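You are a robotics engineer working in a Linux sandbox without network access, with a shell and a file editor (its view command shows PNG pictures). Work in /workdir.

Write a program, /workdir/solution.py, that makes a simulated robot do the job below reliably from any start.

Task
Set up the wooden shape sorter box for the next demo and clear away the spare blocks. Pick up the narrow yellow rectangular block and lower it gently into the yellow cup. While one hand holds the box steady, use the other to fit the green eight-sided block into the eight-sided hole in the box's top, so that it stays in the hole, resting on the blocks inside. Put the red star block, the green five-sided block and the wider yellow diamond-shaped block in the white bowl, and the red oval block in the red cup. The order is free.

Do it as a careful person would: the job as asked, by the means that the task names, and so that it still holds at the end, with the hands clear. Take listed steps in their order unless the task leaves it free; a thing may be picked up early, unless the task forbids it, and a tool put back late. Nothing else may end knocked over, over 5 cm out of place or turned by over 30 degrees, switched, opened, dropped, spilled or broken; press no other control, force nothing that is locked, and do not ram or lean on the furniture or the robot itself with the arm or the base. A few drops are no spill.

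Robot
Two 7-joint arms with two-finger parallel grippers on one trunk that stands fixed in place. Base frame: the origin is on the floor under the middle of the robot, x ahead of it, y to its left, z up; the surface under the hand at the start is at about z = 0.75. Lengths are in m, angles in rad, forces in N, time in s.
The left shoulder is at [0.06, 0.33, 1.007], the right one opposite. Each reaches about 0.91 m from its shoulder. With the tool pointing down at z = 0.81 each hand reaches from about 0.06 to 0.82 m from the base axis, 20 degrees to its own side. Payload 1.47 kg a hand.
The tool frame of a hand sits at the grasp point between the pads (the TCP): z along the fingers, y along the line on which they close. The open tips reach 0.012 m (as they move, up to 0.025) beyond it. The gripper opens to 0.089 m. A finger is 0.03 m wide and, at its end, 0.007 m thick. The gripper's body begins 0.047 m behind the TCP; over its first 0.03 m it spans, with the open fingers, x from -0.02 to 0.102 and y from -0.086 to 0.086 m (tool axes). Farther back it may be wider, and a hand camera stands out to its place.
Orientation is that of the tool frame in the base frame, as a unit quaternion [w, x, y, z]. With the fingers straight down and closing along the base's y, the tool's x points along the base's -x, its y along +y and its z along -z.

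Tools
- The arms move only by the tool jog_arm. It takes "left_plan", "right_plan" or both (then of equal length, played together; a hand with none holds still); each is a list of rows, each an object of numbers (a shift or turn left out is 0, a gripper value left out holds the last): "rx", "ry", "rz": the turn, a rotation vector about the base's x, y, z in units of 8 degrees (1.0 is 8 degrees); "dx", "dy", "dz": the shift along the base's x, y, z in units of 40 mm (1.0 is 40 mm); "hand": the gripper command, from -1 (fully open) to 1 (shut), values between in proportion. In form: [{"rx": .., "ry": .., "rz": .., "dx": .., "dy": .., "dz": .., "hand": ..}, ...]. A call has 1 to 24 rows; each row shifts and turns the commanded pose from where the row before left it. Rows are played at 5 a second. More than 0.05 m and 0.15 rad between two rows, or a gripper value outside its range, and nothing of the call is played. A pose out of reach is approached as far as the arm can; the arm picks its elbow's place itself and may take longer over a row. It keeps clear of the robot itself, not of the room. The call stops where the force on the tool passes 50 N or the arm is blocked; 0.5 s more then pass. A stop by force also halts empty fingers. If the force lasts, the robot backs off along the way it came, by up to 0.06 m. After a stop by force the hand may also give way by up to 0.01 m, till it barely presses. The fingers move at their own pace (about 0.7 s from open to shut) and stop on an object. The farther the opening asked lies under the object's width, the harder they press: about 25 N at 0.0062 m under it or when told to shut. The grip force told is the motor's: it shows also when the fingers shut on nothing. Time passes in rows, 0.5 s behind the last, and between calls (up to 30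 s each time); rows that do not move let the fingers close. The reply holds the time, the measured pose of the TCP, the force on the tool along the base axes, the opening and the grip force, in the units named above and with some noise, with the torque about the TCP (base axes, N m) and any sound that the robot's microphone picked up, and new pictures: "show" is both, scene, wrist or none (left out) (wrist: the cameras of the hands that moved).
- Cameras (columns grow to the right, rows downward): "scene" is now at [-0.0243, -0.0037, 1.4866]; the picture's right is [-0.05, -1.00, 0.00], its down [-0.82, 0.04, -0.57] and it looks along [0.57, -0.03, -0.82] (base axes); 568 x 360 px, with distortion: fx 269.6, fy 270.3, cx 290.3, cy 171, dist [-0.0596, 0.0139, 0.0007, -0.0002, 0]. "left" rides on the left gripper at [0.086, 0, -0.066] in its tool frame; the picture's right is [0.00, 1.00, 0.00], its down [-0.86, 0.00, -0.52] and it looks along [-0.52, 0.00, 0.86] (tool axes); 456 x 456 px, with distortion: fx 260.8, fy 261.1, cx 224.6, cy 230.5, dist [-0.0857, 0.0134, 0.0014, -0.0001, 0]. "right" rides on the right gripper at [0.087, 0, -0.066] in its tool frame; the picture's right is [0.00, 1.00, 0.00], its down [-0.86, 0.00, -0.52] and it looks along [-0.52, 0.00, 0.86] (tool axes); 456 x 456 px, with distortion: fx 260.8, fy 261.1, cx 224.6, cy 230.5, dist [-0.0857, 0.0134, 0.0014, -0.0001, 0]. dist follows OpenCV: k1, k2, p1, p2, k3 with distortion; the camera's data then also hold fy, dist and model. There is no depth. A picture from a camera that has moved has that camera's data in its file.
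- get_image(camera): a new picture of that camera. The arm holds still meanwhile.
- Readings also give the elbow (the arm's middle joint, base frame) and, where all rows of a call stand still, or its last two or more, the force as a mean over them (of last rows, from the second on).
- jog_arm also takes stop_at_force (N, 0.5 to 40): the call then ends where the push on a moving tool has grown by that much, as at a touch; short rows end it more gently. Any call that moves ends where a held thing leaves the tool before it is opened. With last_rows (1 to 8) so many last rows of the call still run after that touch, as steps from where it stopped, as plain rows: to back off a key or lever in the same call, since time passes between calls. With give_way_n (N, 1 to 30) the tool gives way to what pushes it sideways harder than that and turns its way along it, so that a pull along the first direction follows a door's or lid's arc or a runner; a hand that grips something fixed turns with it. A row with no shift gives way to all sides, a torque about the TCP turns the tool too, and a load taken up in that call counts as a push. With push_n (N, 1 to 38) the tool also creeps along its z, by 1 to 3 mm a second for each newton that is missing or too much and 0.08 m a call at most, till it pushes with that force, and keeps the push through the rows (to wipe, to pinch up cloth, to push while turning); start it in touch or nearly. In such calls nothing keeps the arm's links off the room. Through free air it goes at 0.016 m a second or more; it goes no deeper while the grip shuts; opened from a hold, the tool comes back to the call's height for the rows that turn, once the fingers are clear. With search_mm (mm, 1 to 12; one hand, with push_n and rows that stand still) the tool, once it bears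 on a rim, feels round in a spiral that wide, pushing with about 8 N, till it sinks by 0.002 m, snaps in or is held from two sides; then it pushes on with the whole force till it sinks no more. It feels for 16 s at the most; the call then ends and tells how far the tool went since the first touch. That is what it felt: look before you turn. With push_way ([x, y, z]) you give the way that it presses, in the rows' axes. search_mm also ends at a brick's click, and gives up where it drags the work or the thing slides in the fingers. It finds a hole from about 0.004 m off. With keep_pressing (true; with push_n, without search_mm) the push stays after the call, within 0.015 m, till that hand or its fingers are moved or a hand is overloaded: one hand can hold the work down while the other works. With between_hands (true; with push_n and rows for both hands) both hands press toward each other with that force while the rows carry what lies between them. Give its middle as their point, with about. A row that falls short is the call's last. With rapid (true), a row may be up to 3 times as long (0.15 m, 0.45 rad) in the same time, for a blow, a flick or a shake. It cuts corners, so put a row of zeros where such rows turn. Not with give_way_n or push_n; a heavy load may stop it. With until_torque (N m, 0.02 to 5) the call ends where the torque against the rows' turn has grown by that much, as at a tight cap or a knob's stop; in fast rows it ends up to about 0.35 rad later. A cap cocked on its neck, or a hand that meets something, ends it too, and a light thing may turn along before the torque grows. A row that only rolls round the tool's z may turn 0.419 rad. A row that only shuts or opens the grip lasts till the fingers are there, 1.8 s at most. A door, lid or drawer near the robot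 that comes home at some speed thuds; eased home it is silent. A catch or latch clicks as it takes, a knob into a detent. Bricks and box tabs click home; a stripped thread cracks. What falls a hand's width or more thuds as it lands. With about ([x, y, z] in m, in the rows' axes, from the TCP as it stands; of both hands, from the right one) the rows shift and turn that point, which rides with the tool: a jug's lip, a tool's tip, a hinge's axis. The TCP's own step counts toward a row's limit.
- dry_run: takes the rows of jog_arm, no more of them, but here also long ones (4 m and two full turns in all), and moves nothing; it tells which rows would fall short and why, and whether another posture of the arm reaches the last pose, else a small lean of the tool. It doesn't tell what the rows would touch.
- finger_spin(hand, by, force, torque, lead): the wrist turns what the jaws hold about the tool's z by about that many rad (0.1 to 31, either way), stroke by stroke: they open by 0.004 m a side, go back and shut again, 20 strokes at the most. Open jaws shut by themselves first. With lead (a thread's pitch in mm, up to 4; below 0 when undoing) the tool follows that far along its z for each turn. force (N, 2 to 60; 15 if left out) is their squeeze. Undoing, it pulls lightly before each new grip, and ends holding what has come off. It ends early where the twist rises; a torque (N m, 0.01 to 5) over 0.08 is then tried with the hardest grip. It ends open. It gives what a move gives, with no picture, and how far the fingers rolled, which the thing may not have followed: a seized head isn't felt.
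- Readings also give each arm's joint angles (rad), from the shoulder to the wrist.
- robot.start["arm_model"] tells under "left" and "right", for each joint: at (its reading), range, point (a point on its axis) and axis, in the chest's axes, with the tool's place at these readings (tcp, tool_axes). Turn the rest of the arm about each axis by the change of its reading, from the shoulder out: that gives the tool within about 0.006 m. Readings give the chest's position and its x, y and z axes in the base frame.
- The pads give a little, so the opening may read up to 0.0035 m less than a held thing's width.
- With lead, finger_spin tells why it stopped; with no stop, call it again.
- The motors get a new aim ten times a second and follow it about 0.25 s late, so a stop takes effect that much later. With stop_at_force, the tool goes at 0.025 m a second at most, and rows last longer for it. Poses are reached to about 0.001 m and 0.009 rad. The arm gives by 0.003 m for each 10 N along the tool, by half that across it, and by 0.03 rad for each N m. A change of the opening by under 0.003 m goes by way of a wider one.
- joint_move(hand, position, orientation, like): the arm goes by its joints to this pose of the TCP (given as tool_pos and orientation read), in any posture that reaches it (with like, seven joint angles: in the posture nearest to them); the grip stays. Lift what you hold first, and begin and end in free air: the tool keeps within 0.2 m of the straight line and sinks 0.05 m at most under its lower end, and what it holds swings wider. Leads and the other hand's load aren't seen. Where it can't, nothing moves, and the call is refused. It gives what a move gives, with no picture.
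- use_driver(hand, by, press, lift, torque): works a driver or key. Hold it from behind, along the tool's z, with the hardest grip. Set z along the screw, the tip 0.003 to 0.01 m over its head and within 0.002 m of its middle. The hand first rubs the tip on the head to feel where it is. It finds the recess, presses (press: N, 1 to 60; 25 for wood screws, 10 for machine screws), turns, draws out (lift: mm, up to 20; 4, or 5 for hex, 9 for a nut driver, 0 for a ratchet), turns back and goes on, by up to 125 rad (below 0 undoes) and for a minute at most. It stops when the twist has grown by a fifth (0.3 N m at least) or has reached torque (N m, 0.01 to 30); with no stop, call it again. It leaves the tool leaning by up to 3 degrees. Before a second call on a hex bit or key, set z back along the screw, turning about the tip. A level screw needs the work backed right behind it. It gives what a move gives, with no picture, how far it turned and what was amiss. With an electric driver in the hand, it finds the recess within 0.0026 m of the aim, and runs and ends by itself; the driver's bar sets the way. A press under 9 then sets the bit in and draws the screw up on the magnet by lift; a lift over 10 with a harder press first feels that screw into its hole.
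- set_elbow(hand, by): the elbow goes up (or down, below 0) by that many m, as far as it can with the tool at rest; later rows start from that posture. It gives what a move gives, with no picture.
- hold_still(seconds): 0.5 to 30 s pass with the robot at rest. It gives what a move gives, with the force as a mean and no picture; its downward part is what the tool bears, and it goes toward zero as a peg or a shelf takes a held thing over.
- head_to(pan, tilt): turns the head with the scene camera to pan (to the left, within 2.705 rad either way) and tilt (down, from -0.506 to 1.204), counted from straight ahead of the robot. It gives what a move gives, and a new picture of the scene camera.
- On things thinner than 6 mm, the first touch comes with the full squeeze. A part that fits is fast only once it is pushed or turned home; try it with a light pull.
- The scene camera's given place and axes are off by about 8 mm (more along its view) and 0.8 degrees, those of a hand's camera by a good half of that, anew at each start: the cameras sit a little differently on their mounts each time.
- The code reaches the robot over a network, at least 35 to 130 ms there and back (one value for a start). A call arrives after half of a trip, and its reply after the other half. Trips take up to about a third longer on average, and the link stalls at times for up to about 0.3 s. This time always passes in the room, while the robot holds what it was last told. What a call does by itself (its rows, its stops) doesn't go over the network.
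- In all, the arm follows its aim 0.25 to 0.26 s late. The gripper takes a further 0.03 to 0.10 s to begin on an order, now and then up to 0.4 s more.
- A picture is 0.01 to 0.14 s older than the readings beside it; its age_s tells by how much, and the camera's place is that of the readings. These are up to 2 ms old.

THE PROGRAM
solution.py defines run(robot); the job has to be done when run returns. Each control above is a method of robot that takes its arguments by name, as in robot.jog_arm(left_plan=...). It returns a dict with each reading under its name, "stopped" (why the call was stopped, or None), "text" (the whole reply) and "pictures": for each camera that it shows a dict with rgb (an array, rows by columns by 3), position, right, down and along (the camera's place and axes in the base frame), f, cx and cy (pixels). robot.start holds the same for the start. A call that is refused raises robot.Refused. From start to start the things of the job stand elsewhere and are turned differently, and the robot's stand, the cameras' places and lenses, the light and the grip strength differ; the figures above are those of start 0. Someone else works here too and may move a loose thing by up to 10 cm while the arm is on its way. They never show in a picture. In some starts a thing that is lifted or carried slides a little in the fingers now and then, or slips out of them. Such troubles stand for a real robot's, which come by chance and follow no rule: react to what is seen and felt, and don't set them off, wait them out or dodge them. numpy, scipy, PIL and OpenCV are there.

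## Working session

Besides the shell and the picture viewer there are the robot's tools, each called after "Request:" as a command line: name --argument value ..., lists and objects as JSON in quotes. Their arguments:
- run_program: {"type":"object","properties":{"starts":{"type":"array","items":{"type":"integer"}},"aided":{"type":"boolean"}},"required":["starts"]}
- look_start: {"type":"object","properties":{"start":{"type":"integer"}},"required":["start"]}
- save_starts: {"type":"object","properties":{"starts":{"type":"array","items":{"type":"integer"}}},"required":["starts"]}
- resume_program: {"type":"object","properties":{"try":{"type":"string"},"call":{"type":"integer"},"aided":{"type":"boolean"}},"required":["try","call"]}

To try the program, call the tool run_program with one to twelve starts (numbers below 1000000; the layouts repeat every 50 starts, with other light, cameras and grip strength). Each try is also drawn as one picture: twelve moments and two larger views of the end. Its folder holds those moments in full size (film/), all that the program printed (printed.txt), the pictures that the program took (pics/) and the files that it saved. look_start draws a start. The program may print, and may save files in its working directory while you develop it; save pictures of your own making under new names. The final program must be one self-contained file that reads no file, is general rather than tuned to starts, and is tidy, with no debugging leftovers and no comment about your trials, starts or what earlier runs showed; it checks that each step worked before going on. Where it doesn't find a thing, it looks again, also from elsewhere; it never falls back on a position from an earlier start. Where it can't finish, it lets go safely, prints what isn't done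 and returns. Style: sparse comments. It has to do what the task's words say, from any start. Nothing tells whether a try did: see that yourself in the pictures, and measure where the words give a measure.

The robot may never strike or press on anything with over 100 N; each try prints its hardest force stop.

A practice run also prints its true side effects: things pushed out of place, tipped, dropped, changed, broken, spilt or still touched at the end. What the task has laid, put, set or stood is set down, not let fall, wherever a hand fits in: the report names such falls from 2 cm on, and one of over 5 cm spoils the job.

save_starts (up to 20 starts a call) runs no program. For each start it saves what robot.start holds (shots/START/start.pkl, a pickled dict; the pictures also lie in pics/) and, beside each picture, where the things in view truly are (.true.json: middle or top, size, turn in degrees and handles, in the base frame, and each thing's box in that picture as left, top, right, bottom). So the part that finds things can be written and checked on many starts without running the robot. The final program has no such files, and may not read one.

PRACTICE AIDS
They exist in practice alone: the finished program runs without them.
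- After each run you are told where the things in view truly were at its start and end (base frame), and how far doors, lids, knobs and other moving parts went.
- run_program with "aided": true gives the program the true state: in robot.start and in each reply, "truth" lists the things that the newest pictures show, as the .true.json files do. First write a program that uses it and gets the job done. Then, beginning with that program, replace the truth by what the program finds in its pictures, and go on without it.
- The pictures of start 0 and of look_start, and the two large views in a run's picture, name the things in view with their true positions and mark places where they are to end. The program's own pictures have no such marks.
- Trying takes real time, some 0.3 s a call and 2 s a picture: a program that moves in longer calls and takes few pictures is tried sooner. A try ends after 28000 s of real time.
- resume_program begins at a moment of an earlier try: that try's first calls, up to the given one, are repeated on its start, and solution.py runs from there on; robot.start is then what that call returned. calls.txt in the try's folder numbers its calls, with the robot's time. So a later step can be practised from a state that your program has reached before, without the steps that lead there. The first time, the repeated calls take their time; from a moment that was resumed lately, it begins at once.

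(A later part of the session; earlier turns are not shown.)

Request:
run_program --starts '[1,3,4,7,9,11,13,20,25,32]' --aided true

```text
start 1: the program ran to its end; ended at 119 s after 70 calls; force stops 0; side effects: none; picture: runs/004_start1/film.png
truly, at the start (base frame, m): rectangle block middle [0.572, 0.067, 0.913], turned 58.0 degrees; cup yellow top [0.684, -0.046, 0.754], turned -122.0 degrees; shape sorter box middle [0.528, 0.042, 0.821], turned 73.0 degrees; octagon block middle [0.348, 0.236, 0.77], turned 126.0 degrees; octagon hole top [0.55, 0.006, 0.886], turned 73.0 degrees; star block middle [0.35, 0.112, 0.77], turned 116.0 degrees; bowl top [0.397, -0.397, 0.757], turned 92.0 degrees; pentagon block middle [0.561, -0.344, 0.77], turned 81.0 degrees; diamond block middle [0.527, -0.169, 0.77], turned 162.0 degrees; cup red top [0.439, -0.123, 0.754], turned -102.0 degrees; nesting cup middle [0.439, -0.123, 0.781], turned -102.0 degrees; sliding lid middle [0.51, -0.016, 0.829], slid to -0.0 (shut 0.0, open 0.12); clover block middle [0.559, 0.005, 0.839], turned 163.0 degrees; triangle block middle [0.498, 0.088, 0.779], turned 107.0 degrees; trapezoid block middle [0.477, 0.018, 0.779], turned -107.0 degrees; bowl middle [0.397, -0.397, 0.778], turned 92.0 degrees
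truly, at the end (base frame, m): rectangle block middle [0.572, 0.067, 0.913], turned 58.0 degrees; shape sorter box middle [0.528, 0.042, 0.821], turned 73.0 degrees; octagon block middle [0.348, 0.236, 0.77], turned 126.0 degrees; octagon hole top [0.55, 0.006, 0.886], turned 73.0 degrees; star block middle [0.35, 0.112, 0.77], turned 116.0 degrees; bowl top [0.397, -0.397, 0.757], turned 92.0 degrees; pentagon block middle [0.561, -0.344, 0.77], turned 81.0 degrees; diamond block middle [0.527, -0.169, 0.77], turned 162.0 degrees; cup red top [0.439, -0.123, 0.754], turned -102.0 degrees; round peg middle [0.418, -0.54, 0.784], turned -90.0 degrees; square peg middle [0.418, -0.59, 0.784], turned -90.0 degrees; hexagonal peg middle [0.418, -0.64, 0.784], turned -90.0 degrees; bowl middle [0.397, -0.397, 0.778], turned 92.0 degrees; sorting tray middle [0.383, -0.6, 0.762], turned -90.0 degrees
truly, parts that move: sliding lid slides from 0 (shut) to 120 (open) mm: -0 at the start, -0 to -0 on the way, -0 at the end
0. 0. 0. 0.] None [0.677, -0.134, -0.649, 2.119, -0.091, 1.133, -1.333]
left to [ 0.3   0.52  1.1  -1.26  0.    0.  ] err [ 0.2 -0.7 -0.5 -0.4 -6.   1.9] None [0.349, -0.792, -0.625, 2.152, -0.433, 1.674, -1.422]
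right to [ 0.54  0.04  1.   -0.2   0.    0.  ] err [-0.1 -0.2 -0.3  0.5  4.2  1.6] None [0.353, 0.51, 0.435, 1.29, -0.211, 1.382, 0.977]
right to [0.51 0.03 0.98 0.47 0.   0.  ] err [-1.1 -1.8  0.2  0.7  0.5 -1.9] None [0.241, 0.393, 0.538, 1.541, -0.208, 1.265, 0.337]
right to [0.52 0.05 1.   2.43 0.   0.  ] err [ 0.1 -0.4 -0.7  1.4  0.7  1.9] None [0.08, 0.564, 0.846, 1.379, -0.419, 1.382, -1.508]
right to [0.35 0.11 0.88 2.83 0.   0.  ] err [ 1.1 -0.1 -0.9 -4.3 -0.6 -4. ] None [0.124, 0.468, 0.97, 1.918, -0.461, 1.0, -1.527]
right to [ 0.54 -0.35  0.87  1.54  0.    0.  ] err [-1.4  0.   0.3  3.6  2.8 -0. ] None [-0.642, 0.194, 0.62, 2.142, -0.15, 0.845, -1.478]
right to [ 0.52 -0.15  0.88 -1.12  0.    0.  ] err [ 0.5  1.3  0.3  1.5 -1.1 -1.7] None [-0.394, 0.248, 0.801, 2.091, -0.23, 0.892, 1.656]
right to [ 0.69  0.04  0.89 -0.25  0.14  0.08] err [-0.4 -0.7  0.8  2.  -0.5  0.5] None [0.241, 1.054, 0.684, 0.848, -0.628, 1.234, 0.998]
right to [ 0.68 -0.04  0.93  2.34  0.    0.  ] err [ 1.5 -0.4 -0.3 -4.2 -0.8 -1.8] None [0.065, 1.063, 0.99, 0.796, -0.822, 1.569, -1.632]
right to [ 0.43 -0.12  0.92  1.66  0.    0.  ] err [-1.1 -0.8  0.8  1.6  1.5 -1.3] None [-1.246, 0.422, 1.85, 2.265, -0.475, 1.051, -0.784]
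right to [ 0.39 -0.37  0.91 -0.35  0.    0.  ] err [ 0.6  1.6 -0.3 -1.7 -3.6  2.7] None [-2.276, 0.658, 2.215, 2.581, -0.585, 1.079, 0.71]
right to [ 0.52 -0.33  0.98  1.4   0.    0.  ] err [-1.   0.8  0.   2.3  0.2  2.8] None [-1.461, 0.716, 1.78, 2.004, -0.71, 1.375, -0.855]
right to [ 0.52 -0.33  0.98  1.4   0.    0.  ] err [0.  0.2 0.1 0.  0.  0. ] None [-1.461, 0.716, 1.78, 2.004, -0.712, 1.374, -0.853]
right to [ 0.52 -0.33  0.98  1.4   0.    0.  ] err [0. 0. 0. 0. 0. 0.] None [-1.461, 0.716, 1.78, 2.004, -0.712, 1.374, -0.853]
right to [ 0.52 -0.33  0.98  1.4   0.    0.  ] err [0. 0. 0. 0. 0. 0.] None [-1.461, 0.716, 1.78, 2.004, -0.712, 1.374, -0.853]
right to [ 0.52 -0.33  0.98  1.4   0.    0.  ] err [0. 0. 0. 0. 0. 0.] None [-1.461, 0.716, 1.78, 2.004, -0.712, 1.374, -0.853]
right to [ 0.52 -0.33  0.98  1.4   0.    0.  ] err [0. 0. 0. 0. 0. 0.] None [-1.461, 0.716, 1.78, 2.004, -0.712, 1.374, -0.853]
right to [ 0.3  -0.52  1.1   1.26  0.    0.  ] err [0.2 0.9 0.6 3.2 3.2 2.4] None [-2.267, 1.145, 2.412, 2.1, -0.714, 1.955, -1.054]

start 3: the program ran to its end; ended at 122 s after 69 calls; force stops 0; side effects: none; picture: runs/004_start3/film.png
truly, at the start (base frame, m): rectangle block middle [0.676, 0.159, 0.913], turned 121.0 degrees; cup yellow top [0.697, -0.287, 0.754], turned -140.0 degrees; shape sorter box middle [0.679, 0.108, 0.821], turned 137.0 degrees; octagon block middle [0.294, 0.121, 0.77], turned 88.0 degrees; octagon hole top [0.721, 0.112, 0.886], turned 137.0 degrees; star block middle [0.646, -0.184, 0.77], turned 91.0 degrees; bowl top [0.457, -0.383, 0.757], turned 48.0 degrees; pentagon block middle [0.385, -0.141, 0.77], turned -80.0 degrees; diamond block middle [0.328, -0.226, 0.77], turned -149.0 degrees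; oval block middle [0.524, -0.059, 0.77], turned 79.0 degrees; bowl middle [0.457, -0.383, 0.778], turned 48.0 degrees; round power plug middle [0.618, 0.471, 0.771], turned -100.0 degrees; network plug middle [0.622, 0.447, 0.776], turned -100.0 degrees; controller turret middle [0.784, 0.442, 0.944], turned to 0.0 degrees (shut 0.0, open -50.0); nesting cup middle [0.625, -0.425, 0.781], turned -162.0 degrees
truly, at the end (base frame, m): rectangle block middle [0.676, 0.159, 0.913], turned 121.0 degrees; cup yellow top [0.697, -0.287, 0.754], turned -140.0 degrees; shape sorter box middle [0.679, 0.108, 0.821], turned 137.0 degrees; octagon block middle [0.294, 0.121, 0.77], turned 88.0 degrees; octagon hole top [0.721, 0.112, 0.886], turned 137.0 degrees; star block middle [0.646, -0.184, 0.77], turned 91.0 degrees; bowl top [0.457, -0.383, 0.757], turned 48.0 degrees; pentagon block middle [0.385, -0.141, 0.77], turned -80.0 degrees; diamond block middle [0.328, -0.226, 0.77], turned -149.0 degrees; oval block middle [0.524, -0.059, 0.77], turned 79.0 degrees; cup red top [0.625, -0.425, 0.754], turned -162.0 degrees; round peg middle [0.479, -0.59, 0.784], turned -90.0 degrees; square peg middle [0.479, -0.64, 0.784], turned -90.0 degrees; bowl middle [0.457, -0.383, 0.778], turned 48.0 degrees; sorting tray middle [0.444, -0.65, 0.762], turned -90.0 degrees; hexagonal peg middle [0.479, -0.69, 0.784], turned -90.0 degrees
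truly, parts that move: controller turret turns from 0 (shut) to -50 (open) degrees: 0 at the start, 0 to 0 on the way, 0 at the end; sliding lid slides from 0 (shut) to 120 (open) mm: -0 at the start, -0 to -0 on the way, -0 at the end
117, 0.093, 1.138, -1.478]
left to [0.3  0.52 1.1  1.26 0.   0.  ] err [ 2.1 -1.7 -0.3 -2.4  0.4  2.8] None [-1.36, -0.674, 0.463, 2.171, 0.281, 1.587, 0.272]
right to [ 0.68  0.11  0.99 -0.74  0.29  0.21] err [-0.8 -0.4  1.5  0.3 -1.1  6. ] None [0.525, 0.796, 0.178, 0.935, -0.143, 1.058, 1.415]
right to [0.67 0.1  0.99 0.61 0.26 0.18] err [-0.4  0.8 -1.   4.6  4.5 -0.3] None [0.433, 0.82, 0.358, 0.929, -0.302, 1.11, 0.12]
right to [0.68 0.13 0.99 1.92 0.32 0.24] err [ 0.1  0.7 -0.3 -4.4  1.7 -2.7] None [0.398, 0.89, 0.522, 0.86, -0.469, 1.075, -1.105]
right to [ 0.63 -0.19  0.89 -0.14  0.    0.  ] err [-1.7  0.8 -1.   2.1  1.9 -2.1] None [0.061, 0.482, 0.229, 1.637, -0.126, 1.037, 0.464]
right to [ 0.39 -0.14  0.88  1.76  0.    0.  ] err [-0.2  0.6  0.9  4.4 -1.  -4.4] None [0.127, -0.187, 0.398, 2.506, 0.094, 0.815, -1.306]
right to [ 0.34 -0.24  0.86 -1.23  0.    0.  ] err [ 0.5 -2.1 -0.3 -3.8 -2.3 -3.3] None [-0.518, -0.653, 0.846, 2.759, 0.593, 0.946, 1.072]
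right to [ 0.53 -0.06  0.88 -0.53  0.    0.  ] err [-0.5 -0.6 -0.3  0.   4.9  2.8] None [-0.353, 0.515, 0.997, 1.876, -0.506, 1.023, 1.389]
right to [ 0.69 -0.28  0.91 -0.21  0.    0.  ] err [ 0.2  0.2  1.9  3.  -4.4 -3.6] None [-0.496, 0.808, 0.909, 1.314, -0.632, 1.318, 0.621]
right to [ 0.63 -0.42  0.91  1.36  0.    0.  ] err [-0.4  0.7 -1.6 -0.4  0.   0. ] None [-1.08, 0.822, 1.26, 1.646, -0.812, 1.293, -1.023]
right to [ 0.45 -0.38  0.93  0.97  0.    0.  ] err [ 0.   0.5  0.5  3.  -4.5 -0.1] None [-1.915, 0.618, 1.939, 2.32, -0.628, 1.161, -0.592]
right to [ 0.52 -0.33  0.98  1.4   0.    0.  ] err [-0.1  0.1 -0.2 -2.1  3.1  2.6] None [-1.527, 0.534, 1.747, 2.021, -0.55, 1.269, -0.972]
right to [ 0.52 -0.33  0.98  1.4   0.    0.  ] err [-0.2  0.2  0.   0.   0.   0. ] None [-1.529, 0.536, 1.749, 2.023, -0.552, 1.269, -0.97]
right to [ 0.52 -0.33  0.98  1.4   0.    0.  ] err [ 0.  -0.1  0.   0.   0.   0. ] None [-1.529, 0.534, 1.749, 2.023, -0.552, 1.269, -0.97]
right to [ 0.52 -0.33  0.98  1.4   0.    0.  ] err [0. 0. 0. 0. 0. 0.] None [-1.529, 0.536, 1.749, 2.023, -0.552, 1.269, -0.97]
right to [ 0.52 -0.33  0.98  1.4   0.    0.  ] err [0.  0.1 0.  0.  0.  0. ] None [-1.529, 0.536, 1.749, 2.023, -0.552, 1.269, -0.97]
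right to [ 0.52 -0.33  0.98  1.4   0.    0.  ] err [ 0.  -0.1  0.   0.   0.   0. ] None [-1.529, 0.536, 1.749, 2.023, -0.55, 1.269, -0.97]
right to [ 0.3  -0.52  1.1   1.26  0.    0.  ] err [ 0.8 -0.3  0.7 -4.  -0.4 -2.8] None [-2.354, 1.072, 2.409, 2.107, -0.668, 1.894, -1.119]

start 4: the program ran to its end; ended at 117 s after 69 calls; force stops 0; side effects: none; picture: runs/004_start4/film.png
truly, at the start (base frame, m): rectangle block middle [0.502, 0.181, 0.913], turned 162.0 degrees; cup yellow top [0.68, -0.013, 0.754], turned 41.0 degrees; shape sorter box middle [0.537, 0.144, 0.821], turned 178.0 degrees; octagon block middle [0.656, 0.242, 0.77], turned 8.0 degrees; octagon hole top [0.566, 0.174, 0.886], turned 178.0 degrees; star block middle [0.415, 0.119, 0.77], turned 121.0 degrees; bowl top [0.481, -0.334, 0.757], turned -170.0 degrees; pentagon block middle [0.563, -0.135, 0.77], turned 101.0 degrees; diamond block middle [0.327, 0.031, 0.77], turned 83.0 degrees; oval block middle [0.427, -0.115, 0.77], turned 126.0 degrees; cup red top [0.626, -0.264, 0.754], turned 1.0 degrees; clover block middle [0.565, 0.183, 0.839], turned -92.0 degrees; sliding lid middle [0.598, 0.141, 0.829], slid to -0.0 (shut 0.0, open 0.12); hexagon block middle [0.565, 0.183, 0.805], turned 178.0 degrees
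truly, at the end (base frame, m): rectangle block middle [0.502, 0.181, 0.913], turned 162.0 degrees; shape sorter box middle [0.537, 0.144, 0.821], turned 178.0 degrees; octagon block middle [0.656, 0.242, 0.77], turned 8.0 degrees; octagon hole top [0.566, 0.174, 0.886], turned 178.0 degrees; star block middle [0.415, 0.119, 0.77], turned 121.0 degrees; bowl top [0.481, -0.334, 0.757], turned -170.0 degrees; pentagon block middle [0.563, -0.135, 0.77], turned 101.0 degrees; diamond block middle [0.327, 0.031, 0.77], turned 83.0 degrees; oval block middle [0.427, -0.115, 0.77], turned 126.0 degrees; square peg middle [0.489, -0.54, 0.784], turned -90.0 degrees; round peg middle [0.489, -0.49, 0.784], turned -90.0 degrees; hexagonal peg middle [0.489, -0.59, 0.784], turned -90.0 degrees; sorting tray middle [0.454, -0.55, 0.762], turned -90.0 degrees; bowl middle [0.481, -0.334, 0.778], turned -170.0 degrees
truly, parts that move: sliding lid slides from 0 (shut) to 120 (open) mm: -0 at the start, -0 to -0 on the way, -0 at the end
.068, 2.121, 0.003, 1.121, -1.401]
left to [ 0.3   0.52  1.1  -1.26  0.    0.  ] err [-2.1  1.2 -0.2 -3.2 -4.3 -9.3] None [-0.272, -0.602, -0.279, 2.173, -0.152, 1.559, -1.761]
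right to [ 0.55  0.15  1.   -0.44  0.06  0.06] err [ 1.   1.4  1.5 -5.   4.7  2.2] None [0.545, 0.841, 0.52, 0.796, -0.394, 1.491, 1.354]
right to [0.53 0.15 1.   0.61 0.03 0.03] err [-0.5  0.7 -1.9  2.   1.  -0.7] None [0.476, 0.831, 0.705, 0.869, -0.51, 1.538, 0.387]
right to [0.54 0.17 1.01 2.27 0.08 0.09] err [-0.2 -0.  -0.1 -1.9  2.  -0.7] None [0.449, 0.895, 0.867, 0.827, -0.668, 1.504, -1.22]
right to [0.39 0.11 0.91 0.85 0.   0.  ] err [-0.2  2.4  1.5  1.1  0.   0. ] None [0.202, 0.449, 0.841, 1.794, -0.379, 1.07, 0.33]
right to [ 0.56 -0.14  0.87  0.82  0.    0.  ] err [ 2.7 -4.4 -1.  -0.3 -3.4  2.9] None [-0.265, 0.429, 0.695, 1.887, -0.332, 0.946, -0.241]
right to [0.32 0.02 0.88 2.69 0.   0.  ] err [-3.4  1.5 -0.4 -0.9  1.9 -0.4] None [-0.066, 0.033, 1.014, 2.292, -0.038, 0.833, -1.716]
right to [ 0.43 -0.11  0.87  0.84  0.    0.  ] err [ 0.4  0.4  1.7  0.4  2.4 -5.5] None [-0.709, -0.019, 1.251, 2.332, 0.016, 0.815, -0.309]
right to [ 0.66 -0.01  0.93  2.02  0.    0.  ] err [-0.9  0.1 -0.4 -2.2 -6.1  1.5] None [0.138, 1.018, 0.88, 0.831, -0.712, 1.529, -1.274]
right to [ 0.64 -0.3   0.93  0.64  0.    0.  ] err [-0.4 -1.3  0.4  2.8  1.3 -3.8] None [-0.604, 0.546, 0.841, 1.607, -0.435, 1.185, -0.316]
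right to [ 0.48 -0.35  0.92  1.94  0.    0.  ] err [ 0.2  1.1 -1.1  2.8 -2.8 -0.5] None [-1.094, -0.202, 1.025, 2.302, 0.211, 0.958, -2.147]
right to [ 0.52 -0.33  0.98  1.4   0.    0.  ] err [-0.8 -2.6  0.8 -3.4  4.3  1. ] None [-1.234, -0.126, 1.183, 2.051, 0.129, 1.138, -1.503]
right to [ 0.52 -0.33  0.98  1.4   0.    0.  ] err [ 0.   0.4 -0.3  0.   0.   0. ] None [-1.232, -0.124, 1.183, 2.053, 0.129, 1.136, -1.503]
right to [ 0.52 -0.33  0.98  1.4   0.    0.  ] err [ 0.   0.  -0.1  0.   0.   0. ] None [-1.232, -0.124, 1.183, 2.053, 0.129, 1.136, -1.503]
right to [ 0.52 -0.33  0.98  1.4   0.    0.  ] err [0. 0. 0. 0. 0. 0.] None [-1.232, -0.124, 1.183, 2.053, 0.129, 1.136, -1.503]
right to [ 0.52 -0.33  0.98  1.4   0.    0.  ] err [0. 0. 0. 0. 0. 0.] None [-1.232, -0.124, 1.183, 2.053, 0.129, 1.136, -1.503]
right to [ 0.52 -0.33  0.98  1.4   0.    0.  ] err [0. 0. 0. 0. 0. 0.] None [-1.232, -0.124, 1.183, 2.053, 0.129, 1.136, -1.503]
right to [ 0.3  -0.52  1.1   1.26  0.    0.  ] err [-0.2  4.9  1.   6.  -5.2  3.7] None [-1.203, -0.635, 0.367, 2.171, 0.213, 1.578, -2.164]

start 7: the program ran to its end; ended at 116 s after 69 calls; force stops 0; side effects: none; picture: runs/004_start7/film.png
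truly, at the start (base frame, m): rectangle block middle [0.541, 0.154, 0.913], turned -14.0 degrees; cup yellow top [0.615, -0.061, 0.754], turned -11.0 degrees; shape sorter box middle [0.503, 0.188, 0.821], turned 2.0 degrees; octagon block middle [0.378, 0.24, 0.77], turned 14.0 degrees; octagon hole top [0.476, 0.156, 0.886], turned 2.0 degrees; star block middle [0.39, 0.06, 0.77], turned 84.0 degrees; bowl top [0.414, -0.398, 0.757], turned 12.0 degrees; pentagon block middle [0.464, -0.043, 0.77], turned 87.0 degrees; diamond block middle [0.396, -0.014, 0.77], turned -169.0 degrees; oval block middle [0.664, 0.073, 0.77], turned -62.0 degrees; cup red top [0.612, -0.241, 0.754], turned 3.0 degrees; sliding lid middle [0.442, 0.186, 0.829], slid to -0.0 (shut 0.0, open 0.12); clover block middle [0.478, 0.147, 0.839], turned 92.0 degrees; hexagon block middle [0.478, 0.147, 0.805], turned 2.0 degrees; trapezoid block middle [0.464, 0.229, 0.779], turned -178.0 degrees; square block middle [0.478, 0.147, 0.774], turned 2.0 degrees
truly, at the end (base frame, m): rectangle block middle [0.541, 0.154, 0.913], turned -14.0 degrees; shape sorter box middle [0.503, 0.188, 0.821], turned 2.0 degrees; octagon block middle [0.378, 0.24, 0.77], turned 14.0 degrees; octagon hole top [0.476, 0.156, 0.886], turned 2.0 degrees; star block middle [0.39, 0.06, 0.77], turned 84.0 degrees; bowl top [0.414, -0.398, 0.757], turned 12.0 degrees; pentagon block middle [0.464, -0.043, 0.77], turned 87.0 degrees; diamond block middle [0.396, -0.014, 0.77], turned -169.0 degrees; oval block middle [0.664, 0.073, 0.77], turned -62.0 degrees; round peg middle [0.441, -0.54, 0.784], turned -90.0 degrees; square peg middle [0.441, -0.59, 0.784], turned -90.0 degrees; bowl middle [0.414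, -0.398, 0.778], turned 12.0 degrees; hexagonal peg middle [0.441, -0.64, 0.784], turned -90.0 degrees; sorting tray middle [0.406, -0.6, 0.762], turned -90.0 degrees
truly, parts that move: sliding lid slides from 0 (shut) to 120 (open) mm: -0 at the start, -0 to -0 on the way, -0 at the end
054, 1.115, -1.361]
left to [ 0.3   0.52  1.1  -1.26  0.    0.  ] err [-1.  -1.6  3.1 -3.2  0.  -0. ] None [0.223, -0.744, -0.56, 2.154, -0.368, 1.642, -1.497]
right to [ 0.51  0.19  1.   -0.85  0.08  0.09] err [-0.   0.1  0.1 -1.6 -3.1  2.4] None [0.538, 0.806, 0.654, 0.923, -0.473, 1.414, 1.899]
right to [0.5  0.17 1.01 1.23 0.03 0.03] err [-1.1  0.1 -0.8 -1.3 -1.1 -0. ] None [0.489, 0.899, 0.888, 0.812, -0.665, 1.602, -0.138]
right to [0.5  0.19 1.01 2.18 0.05 0.06] err [ 0.   0.1  1.3  4.4 -1.5  5.3] None [0.485, 0.946, 1.011, 0.784, -0.78, 1.6, -1.059]
right to [ 0.39  0.05  0.9  -0.29  0.    0.  ] err [-0.3  0.9 -2.8 -5.4 -9.6  3.4] None [-0.007, 0.29, 0.927, 2.005, -0.269, 0.979, 1.347]
right to [ 0.47 -0.05  0.87  0.26  0.    0.  ] err [-0.9  1.   2.2  5.3  5.9  0.8] None [-0.209, 0.291, 0.857, 2.087, -0.29, 0.876, 0.545]
right to [ 0.39 -0.02  0.9   2.52  0.    0.  ] err [ 1.  -1.2  0.5 -4.3 -1.2 -3.8] None [-0.168, 0.049, 0.915, 2.222, -0.051, 0.894, -1.742]
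right to [ 0.67  0.07  0.89 -1.19  0.13  0.09] err [ 1.1  3.1  1.5 -0.7 -0.2 -2. ] None [0.429, 0.972, 0.333, 0.881, -0.304, 1.168, 1.894]
right to [ 0.61 -0.04  0.91  0.59  0.    0.  ] err [-3.8 -2.2 -2.6 -2.  -1.9 -0.6] None [-0.002, 0.646, 0.665, 1.452, -0.414, 1.189, 0.129]
right to [ 0.61 -0.23  0.92  0.97  0.    0.  ] err [ 2.8  1.4 -1.3  5.3  1.9 -3.5] None [-0.415, 0.426, 0.707, 1.726, -0.309, 1.101, -0.581]
right to [ 0.4  -0.41  0.91  0.8   0.    0.  ] err [-2.5 -1.2  1.5 -3.4 -3.4  2.9] None [-0.737, -0.37, 0.473, 2.527, 0.204, 0.962, -1.206]
right to [ 0.52 -0.33  0.98  1.4   0.    0.  ] err [ 1.9  2.4 -0.5  2.3  6.9 -2. ] None [-0.592, -0.044, 0.588, 2.047, 0.024, 1.124, -1.415]
right to [ 0.52 -0.33  0.98  1.4   0.01 -0.  ] err [ 0.  -0.6  0.1 -2.8 -0.  -0. ] None [-0.592, -0.047, 0.586, 2.051, 0.026, 1.122, -1.417]
right to [ 0.52 -0.33  0.98  1.4   0.01 -0.  ] err [0.1 0.  0.  0.  0.  0. ] None [-0.592, -0.045, 0.586, 2.051, 0.026, 1.122, -1.417]
right to [ 0.52 -0.33  0.98  1.4   0.01 -0.  ] err [0. 0. 0. 0. 0. 0.] None [-0.592, -0.045, 0.586, 2.051, 0.026, 1.122, -1.417]
right to [ 0.52 -0.33  0.98  1.4   0.01 -0.  ] err [ 0.   0.  -0.1  0.   0.   0. ] None [-0.592, -0.045, 0.586, 2.051, 0.026, 1.122, -1.417]
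right to [ 0.52 -0.33  0.98  1.4   0.01 -0.  ] err [0. 0. 0. 0. 0. 0.] None [-0.592, -0.045, 0.586, 2.051, 0.026, 1.122, -1.417]
right to [ 0.3  -0.52  1.1   1.26  0.    0.  ] err [-0.4 -1.  -0.2  3.2 -1.2  1.6] None [-0.806, -0.574, 0.093, 2.178, 0.051, 1.538, -1.991]

start 9: the program ran to its end; ended at 132 s after 72 calls; force stops 0; side effects: none; picture: runs/004_start9/film.png
truly, at the start (base frame, m): rectangle block middle [0.596, 0.117, 0.913], turned 160.0 degrees; cup yellow top [0.738, -0.074, 0.754], turned -166.0 degrees; shape sorter box middle [0.63, 0.08, 0.821], turned 176.0 degrees; octagon block middle [0.429, 0.145, 0.77], turned -1.0 degrees; octagon hole top [0.66, 0.11, 0.886], turned 176.0 degrees; star block middle [0.467, -0.281, 0.77], turned -104.0 degrees; bowl top [0.776, -0.312, 0.757], turned -167.0 degrees; pentagon block middle [0.511, -0.113, 0.77], turned 121.0 degrees; diamond block middle [0.439, -0.36, 0.77], turned 54.0 degrees; oval block middle [0.659, -0.072, 0.77], turned 9.0 degrees; cup red top [0.803, -0.169, 0.754], turned -89.0 degrees; clover block middle [0.659, 0.118, 0.839], turned -94.0 degrees
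truly, at the end (base frame, m): rectangle block middle [0.596, 0.117, 0.913], turned 160.0 degrees; cup yellow top [0.738, -0.074, 0.754], turned -166.0 degrees; shape sorter box middle [0.63, 0.08, 0.821], turned 176.0 degrees; octagon block middle [0.429, 0.145, 0.77], turned -1.0 degrees; octagon hole top [0.66, 0.11, 0.886], turned 176.0 degrees; star block middle [0.467, -0.281, 0.77], turned -104.0 degrees; bowl top [0.776, -0.312, 0.757], turned -167.0 degrees; pentagon block middle [0.511, -0.113, 0.77], turned 121.0 degrees; diamond block middle [0.439, -0.36, 0.77], turned 54.0 degrees; oval block middle [0.659, -0.072, 0.77], turned 9.0 degrees; round peg middle [0.597, -0.54, 0.784], turned -90.0 degrees; square peg middle [0.597, -0.59, 0.784], turned -90.0 degrees; sorting tray middle [0.562, -0.6, 0.762], turned -90.0 degrees
truly, parts that move: sliding lid slides from 0 (shut) to 120 (open) mm: -0 at the start, -0 to -0 on the way, -0 at the end; controller turret turns from 0 (shut) to -50 (open) degrees: 0 at the start, 0 to 0 on the way, 0 at the end
054, 1.112, -1.358]
left to [ 0.3   0.52  1.1  -1.26  0.    0.  ] err [ 2.2  3.2  0.1  2.4  4.4 -0.7] None [0.155, -0.705, -0.541, 2.157, -0.339, 1.609, -1.543]
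right to [ 0.62  0.08  1.01 -1.17  0.1   0.07] err [-5.  -0.2 -1.8 -2.3  3.7 -3.2] None [0.44, 0.733, 0.375, 0.956, -0.267, 1.37, 1.925]
right to [0.62 0.08 1.   0.57 0.1  0.07] err [ 1.8 -2.5  1.1 -2.6 -6.5 -1.3] None [0.347, 0.838, 0.623, 0.862, -0.464, 1.433, 0.237]
right to [0.63 0.06 0.99 1.45 0.1  0.07] err [-0.9  3.4 -0.8  7.6 -2.5  1.3] None [0.262, 0.869, 0.766, 0.88, -0.583, 1.44, -0.625]
right to [ 0.47 -0.28  0.87  0.63  0.    0.  ] err [-2.2 -3.1  1.5 -4.2  2.5 -1.3] None [-0.614, -0.079, 0.719, 2.412, 0.072, 0.785, -0.569]
right to [ 0.5  -0.11  0.88 -0.64  0.    0.  ] err [ 1.7  1.6  1.7  1.  -3.2 -3.2] None [-0.483, 0.342, 1.016, 2.051, -0.363, 0.942, 1.368]
right to [ 0.43 -0.35  0.86  1.65  0.    0.  ] err [-0.9 -1.  -0.1 -1.9  0.   0. ] None [-0.494, -0.168, 0.433, 2.539, 0.101, 0.756, -1.785]
right to [ 0.65 -0.08  0.91 -0.79  0.    0.  ] err [ 2.  -1.1 -3.   4.7 -1.1  2.6] None [0.028, 0.737, 0.555, 1.276, -0.382, 1.232, 1.375]
right to [ 0.72 -0.09  0.91 -1.23  0.08  0.03] err [-1.2  1.9  0.5  0.1  5.5 -3.6] None [0.134, 0.913, 0.454, 0.925, -0.379, 1.288, 1.738]
right to [ 0.8  -0.16  0.91  1.42  0.27  0.06] err [-0.8 -0.7  2.  -4.2 -0.2 -2.8] None [-0.115, 1.042, 0.775, 0.902, -0.737, 1.131, -0.916]
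right to [ 0.78 -0.31  0.93 -0.94  0.12  0.  ] err [-0.5  0.3 -1.2  0.6  0.8 -3.1] None [-0.194, 0.922, 0.469, 0.876, -0.396, 1.295, 1.107]
right to [ 0.52 -0.33  0.98  1.4   0.    0.  ] err [ 3.2 -1.4  0.1  2.3 -0.5 -5.6] None [-0.934, -0.045, 0.918, 2.035, 0.037, 1.136, -1.435]
right to [ 0.52 -0.33  0.98  1.4  -0.   -0.01] err [-0.4 -0.7 -0.5  0.   0.2  2.8] None [-0.934, -0.049, 0.916, 2.037, 0.038, 1.134, -1.435]
right to [ 0.52 -0.33  0.98  1.4  -0.   -0.  ] err [ 0.   0.  -0.1  0.   0.   0. ] None [-0.934, -0.049, 0.916, 2.037, 0.038, 1.134, -1.435]
right to [ 0.52 -0.33  0.98  1.4  -0.   -0.  ] err [0. 0. 0. 0. 0. 0.] None [-0.934, -0.049, 0.916, 2.037, 0.038, 1.134, -1.435]
right to [ 0.52 -0.33  0.98  1.4  -0.   -0.  ] err [0.  0.  0.1 0.  0.  0. ] None [-0.934, -0.049, 0.916, 2.037, 0.038, 1.134, -1.435]
right to [ 0.52 -0.33  0.98  1.4  -0.   -0.  ] err [0. 0. 0. 0. 0. 0.] None [-0.934, -0.049, 0.916, 2.037, 0.038, 1.134, -1.435]
right to [ 0.3  -0.52  1.1   1.26  0.    0.  ] err [-3.4  0.6 -0.5 -5.2 -1.2  1.6] None [-1.087, -0.616, 0.281, 2.183, 0.161, 1.557, -2.11]

start 11: the program ran to its end; ended at 112 s after 70 calls; force stops 0; side effects: none; picture: runs/004_start11/film.png
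truly, at the start (base frame, m): rectangle block middle [0.374, 0.129, 0.913], turned -80.0 degrees; cup yellow top [0.632, -0.024, 0.754], turned -8.0 degrees; shape sorter box middle [0.389, 0.177, 0.821], turned -64.0 degrees; octagon block middle [0.564, 0.265, 0.77], turned 105.0 degrees; octagon hole top [0.349, 0.188, 0.886], turned -64.0 degrees; star block middle [0.456, -0.031, 0.77], turned -116.0 degrees; bowl top [0.386, -0.346, 0.757], turned -175.0 degrees; pentagon block middle [0.49, -0.213, 0.77], turned -157.0 degrees; diamond block middle [0.348, -0.064, 0.77], turned 132.0 degrees; oval block middle [0.518, -0.128, 0.77], turned -76.0 degrees; cup red top [0.583, -0.446, 0.754], turned 25.0 degrees; clover block middle [0.342, 0.183, 0.839], turned 26.0 degrees; sliding lid middle [0.363, 0.232, 0.829], slid to -0.0 (shut 0.0, open 0.12); parallelogram block middle [0.363, 0.132, 0.779], turned -60.0 degrees; triangle block middle [0.443, 0.163, 0.779], turned -30.0 degrees; square block middle [0.342, 0.183, 0.774], turned -64.0 degrees
truly, at the end (base frame, m): rectangle block middle [0.374, 0.129, 0.913], turned -80.0 degrees; cup yellow top [0.632, -0.024, 0.754], turned -8.0 degrees; shape sorter box middle [0.389, 0.177, 0.821], turned -64.0 degrees; octagon block middle [0.564, 0.265, 0.77], turned 105.0 degrees; octagon hole top [0.349, 0.188, 0.886], turned -64.0 degrees; star block middle [0.456, -0.031, 0.77], turned -116.0 degrees; bowl top [0.386, -0.346, 0.757], turned -175.0 degrees; pentagon block middle [0.49, -0.213, 0.77], turned -157.0 degrees; diamond block middle [0.348, -0.064, 0.77], turned 132.0 degrees; oval block middle [0.518, -0.128, 0.77], turned -76.0 degrees; cup red top [0.583, -0.446, 0.754], turned 25.0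 degrees; round peg middle [0.414, -0.54, 0.784], turned -90.0 degrees; square peg middle [0.414, -0.59, 0.784], turned -90.0 degrees; hexagonal peg middle [0.414, -0.64, 0.784], turned -90.0 degrees; sorting tray middle [0.379, -0.6, 0.762], turned -90.0 degrees; bowl middle [0.386, -0.346, 0.778], turned -175.0 degrees
truly, parts that move: sliding lid slides from 0 (shut) to 120 (open) mm: -0 at the start, -0 to -0 on the way, -0 at the end
1.995, 2.112, -0.297, 1.173, -1.168]
left to [ 0.3   0.52  1.1  -1.26  0.    0.  ] err [ 0.5  1.1 -2.  -0.4  1.6 -1.2] None [-2.501, 0.974, 2.423, 2.133, -0.593, 1.798, -1.227]
right to [ 0.4   0.18  1.01 -0.18  0.    0.  ] err [-1.4  0.2 -1.8  0.8 -0.4 -4. ] None [0.49, 0.621, 0.771, 1.223, -0.421, 1.457, 1.389]
right to [0.4  0.19 1.   0.67 0.   0.  ] err [-0.1  0.4 -0.7  1.6 -4.4  0.6] None [0.429, 0.693, 0.913, 1.199, -0.527, 1.485, 0.588]
right to [0.39 0.18 1.   1.98 0.   0.  ] err [-0.3  0.5 -0.6  5.1 -4.4  0.5] None [0.284, 0.757, 1.152, 1.276, -0.675, 1.513, -0.637]
right to [ 0.45 -0.03  0.86  0.25  0.    0.  ] err [ 0.4 -0.1  1.1 -5.6  0.5 -4. ] None [-0.253, 0.353, 0.976, 2.089, -0.382, 0.888, 0.693]
right to [ 0.5  -0.19  0.88  1.65  0.    0.  ] err [-1.3  0.9 -2.5  1.4 -1.5  1.4] None [-0.586, 0.166, 0.902, 2.197, -0.171, 0.85, -1.23]
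right to [ 0.34 -0.07  0.88 -0.09  0.    0.  ] err [-0.4 -0.6  1.7  0.6 -2.2 -3.9] None [-0.686, -0.733, 1.332, 2.423, 0.815, 1.101, 0.204]
right to [ 0.51 -0.11  0.86  0.19  0.    0.  ] err [ 2.4  0.6  1.5 -2.6 -2.5  5.8] None [-1.609, -0.536, 1.944, 2.037, 0.614, 0.988, -0.168]
right to [ 0.62 -0.03  0.9  -0.61  0.    0.  ] err [-1.7 -1.9 -1.9  1.  -5.  -2.6] None [-1.998, -0.949, 2.03, 1.283, 0.831, 1.395, 0.691]
right to [ 0.58 -0.45  0.9   1.6   0.    0.  ] err [-0.   2.1  2.5  0.6 -0.1  8.5] None [-2.525, -0.457, 2.168, 1.843, 0.438, 1.073, -2.124]
right to [ 0.4  -0.33  0.92  1.76  0.    0.  ] err [ 0.7 -2.2 -1.8 -3.3 -2.6 -3.1] None [-2.316, 0.548, 2.354, 2.555, -0.447, 1.042, -1.396]
right to [ 0.52 -0.33  0.98  1.4   0.    0.  ] err [-1.   3.4  0.9  3.8 -3.1 -2.6] None [-2.206, 0.066, 2.236, 2.046, -0.061, 1.141, -1.347]
right to [ 0.52 -0.33  0.98  1.4  -0.   -0.  ] err [ 0.4  0.6 -0.9  0.   0.   0. ] None [-2.206, 0.065, 2.236, 2.047, -0.059, 1.136, -1.347]
right to [ 0.52 -0.33  0.98  1.4  -0.   -0.  ] err [0. 0. 0. 0. 0. 0.] None [-2.206, 0.065, 2.236, 2.047, -0.059, 1.136, -1.347]
right to [ 0.52 -0.33  0.98  1.4  -0.   -0.  ] err [0. 0. 0. 0. 0. 0.] None [-2.206, 0.065, 2.236, 2.047, -0.059, 1.136, -1.347]
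right to [ 0.52 -0.33  0.98  1.4  -0.   -0.  ] err [0. 0. 0. 0. 0. 0.] None [-2.206, 0.065, 2.236, 2.047, -0.059, 1.136, -1.347]
right to [ 0.52 -0.33  0.98  1.4  -0.   -0.  ] err [0. 0. 0. 0. 0. 0.] None [-2.206, 0.065, 2.236, 2.047, -0.059, 1.136, -1.347]
right to [ 0.3  -0.52  1.1   1.26  0.    0.  ] err [-0.8 -2.4 -0.1  0.4  5.3  6.3] None [-2.653, 0.88, 2.457, 2.14, -0.511, 1.726, -1.337]

start 13: the program ran to its end; ended at 121 s after 69 calls; force stops 0; side effects: none; picture: runs/004_start13/film.png
truly, at the start (base frame, m): rectangle block middle [0.507, 0.108, 0.913], turned 131.0 degrees; cup yellow top [0.739, -0.254, 0.754], turned -109.0 degrees; shape sorter box middle [0.519, 0.059, 0.821], turned 147.0 degrees; octagon block middle [0.497, 0.237, 0.77], turned -40.0 degrees; octagon hole top [0.559, 0.07, 0.886], turned 147.0 degrees; star block middle [0.336, -0.322, 0.77], turned 172.0 degrees; bowl top [0.568, -0.403, 0.757], turned 3.0 degrees; pentagon block middle [0.503, -0.131, 0.77], turned 155.0 degrees; diamond block middle [0.446, -0.315, 0.77], turned 84.0 degrees; oval block middle [0.343, -0.006, 0.77], turned -56.0 degrees; cup red top [0.599, -0.233, 0.754], turned 7.0 degrees; clover block middle [0.563, 0.078, 0.839], turned -123.0 degrees; sliding lid middle [0.57, 0.025, 0.829], slid to -0.0 (shut 0.0, open 0.12); triangle block middle [0.466, 0.043, 0.779], turned -179.0 degrees; hexagon block middle [0.563, 0.078, 0.805], turned 147.0 degrees; trapezoid block middle [0.527, 0.003, 0.779], turned -33.0 degrees
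truly, at the end (base frame, m): rectangle block middle [0.507, 0.108, 0.913], turned 131.0 degrees; cup yellow top [0.739, -0.254, 0.754], turned -109.0 degrees; shape sorter box middle [0.519, 0.059, 0.821], turned 147.0 degrees; octagon block middle [0.497, 0.237, 0.77], turned -40.0 degrees; octagon hole top [0.559, 0.07, 0.886], turned 147.0 degrees; star block middle [0.336, -0.322, 0.77], turned 172.0 degrees; bowl top [0.568, -0.403, 0.757], turned 3.0 degrees; pentagon block middle [0.503, -0.131, 0.77], turned 155.0 degrees; diamond block middle [0.446, -0.315, 0.77], turned 84.0 degrees; oval block middle [0.343, -0.006, 0.77], turned -56.0 degrees; round peg middle [0.423, -0.59, 0.784], turned -90.0 degrees; square peg middle [0.423, -0.64, 0.784], turned -90.0 degrees; sorting tray middle [0.388, -0.65, 0.762], turned -90.0 degrees; hexagonal peg middle [0.423, -0.69, 0.784], turned -90.0 degrees; bowl middle [0.568, -0.403, 0.778], turned 3.0 degrees
truly, parts that move: sliding lid slides from 0 (shut) to 120 (open) mm: -0 at the start, -0 to -0 on the way, -0 at the end; controller turret turns from 0 (shut) to -50 (open) degrees: 0 at the start, 0 to 0 on the way, 0 at the end
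 -0.112, -0.005, 2.128, 0.0, 1.126, -1.395]
left to [ 0.3   0.52  1.1  -1.26  0.    0.  ] err [ 2.7  3.   0.6 -4.8  1.2  1.6] None [-0.253, -0.593, -0.29, 2.168, -0.161, 1.548, -1.754]
right to [ 0.52  0.06  0.99 -0.86  0.    0.  ] err [-4.3 -2.8  2.5  0.1 -1.8  0.8] None [0.222, 0.52, 0.667, 1.389, -0.319, 1.34, 1.752]
right to [0.51 0.06 0.98 0.77 0.   0.  ] err [ 2.2  0.7 -2.2  6.4 -0.8  1.9] None [0.061, 0.606, 0.913, 1.407, -0.476, 1.36, 0.209]
right to [0.53 0.07 1.   2.04 0.   0.  ] err [ 1.9  1.7  1.6 -1.8 -1.7  1.1] None [0.075, 0.775, 1.105, 1.189, -0.674, 1.546, -0.981]
right to [ 0.34 -0.33  0.87  1.87  0.    0.  ] err [-0.9 -3.5  1.  -4.4 -1.6  1.2] None [-1.958, 1.157, 2.019, 2.735, -1.004, 1.358, -1.058]
right to [ 0.5  -0.13  0.88 -1.32  0.    0.  ] err [ 2.2  1.7  2.2  1.5 -7.2  0.5] None [-2.056, -0.213, 2.456, 2.08, 0.175, 0.909, 1.621]
right to [ 0.44 -0.33  0.87  1.8   0.    0.  ] err [-1.5  1.2 -2.7  2.7 -5.3 -3.5] None [-1.812, 0.62, 1.857, 2.477, -0.721, 1.005, -1.257]
right to [ 0.33 -0.    0.91 -1.    0.    0.  ] err [ 1.2 -0.5  0.3 -5.9 -2.1 -8. ] None [-1.642, 0.075, 2.522, 2.286, -0.059, 0.925, 1.923]
right to [ 0.76 -0.26  0.91  0.35  0.04  0.  ] err [ 0.9 -2.4 -1.4  4.1 -2.3  2.4] None [-2.754, -1.005, 2.457, 0.829, 0.578, 1.414, -0.452]
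right to [ 0.6  -0.22  0.91 -0.18  0.    0.  ] err [-1.3  0.2  0.3 -0.4 -4.   0.4] None [-2.126, -0.483, 2.194, 1.791, 0.438, 1.1, 0.094]
right to [ 0.57 -0.39  0.93  1.43  0.    0.  ] err [ 0.2 -0.1  0.  -4.1 -2.8  0.2] None [-2.464, -0.271, 2.272, 1.93, 0.237, 1.049, -1.724]
right to [ 0.52 -0.33  0.98  1.4   0.    0.  ] err [-1.9 -0.8  4.   3.8  1.3 -1.5] None [-2.304, 0.073, 2.321, 2.047, -0.058, 1.143, -1.36]
right to [ 0.52 -0.33  0.98  1.4   0.   -0.  ] err [ 0.7 -0.2  0.   0.  -1.1  4.3] None [-2.302, 0.07, 2.318, 2.044, -0.054, 1.143, -1.365]
right to [ 0.52 -0.33  0.98  1.4   0.    0.  ] err [0. 0. 0. 0. 0. 0.] None [-2.302, 0.07, 2.318, 2.044, -0.054, 1.143, -1.363]
right to [ 0.52 -0.33  0.98  1.4   0.    0.  ] err [0. 0. 0. 0. 0. 0.] None [-2.302, 0.07, 2.318, 2.044, -0.054, 1.143, -1.363]
right to [ 0.52 -0.33  0.98  1.4   0.    0.  ] err [0. 0. 0. 0. 0. 0.] None [-2.302, 0.07, 2.318, 2.044, -0.054, 1.143, -1.363]
right to [ 0.52 -0.33  0.98  1.4   0.    0.  ] err [0. 0. 0. 0. 0. 0.] None [-2.302, 0.07, 2.318, 2.044, -0.054, 1.143, -1.363]
right to [ 0.3  -0.52  1.1   1.26  0.    0.  ] err [ 1.6  0.4 -7.3 -1.3  2.4 -3.2] None [-2.658, 0.878, 2.461, 2.166, -0.515, 1.707, -1.326]

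start 20: the program ran to its end; ended at 120 s after 70 calls; force stops 0; side effects: none; picture: runs/004_start20/film.png
truly, at the start (base frame, m): rectangle block middle [0.6, -0.005, 0.913], turned -153.0 degrees; cup yellow top [0.594, -0.223, 0.754], turned -75.0 degrees; shape sorter box middle [0.651, -0.005, 0.821], turned -137.0 degrees; octagon block middle [0.437, 0.169, 0.77], turned -130.0 degrees; octagon hole top [0.65, 0.037, 0.886], turned -137.0 degrees; star block middle [0.412, -0.161, 0.77], turned 67.0 degrees; bowl top [0.489, -0.387, 0.757], turned 172.0 degrees; pentagon block middle [0.644, -0.449, 0.77], turned -79.0 degrees; diamond block middle [0.7, -0.293, 0.77], turned -120.0 degrees; oval block middle [0.43, -0.044, 0.77], turned 172.0 degrees; clover block middle [0.643, 0.042, 0.839], turned -47.0 degrees; hexagon block middle [0.643, 0.042, 0.805], turned -137.0 degrees; sliding lid middle [0.696, 0.036, 0.829], slid to -0.0 (shut 0.0, open 0.12); parallelogram block middle [0.601, 0.006, 0.779], turned -133.0 degrees; square block middle [0.643, 0.042, 0.774], turned -137.0 degrees; trapezoid block middle [0.707, -0.01, 0.779], turned 43.0 degrees
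truly, at the end (base frame, m): rectangle block middle [0.6, -0.005, 0.913], turned -153.0 degrees; shape sorter box middle [0.651, -0.005, 0.821], turned -137.0 degrees; octagon block middle [0.437, 0.169, 0.77], turned -130.0 degrees; octagon hole top [0.65, 0.037, 0.886], turned -137.0 degrees; star block middle [0.412, -0.161, 0.77], turned 67.0 degrees; bowl top [0.489, -0.387, 0.757], turned 172.0 degrees; pentagon block middle [0.644, -0.449, 0.77], turned -79.0 degrees; diamond block middle [0.7, -0.293, 0.77], turned -120.0 degrees; oval block middle [0.43, -0.044, 0.77], turned 172.0 degrees; bowl middle [0.489, -0.387, 0.778], turned 172.0 degrees; round peg middle [0.535, -0.622, 0.784], turned -90.0 degrees; square peg middle [0.535, -0.672, 0.784], turned -90.0 degrees; sorting tray middle [0.5, -0.682, 0.762], turned -90.0 degrees; hexagonal peg middle [0.535, -0.722, 0.784], turned -90.0 degrees
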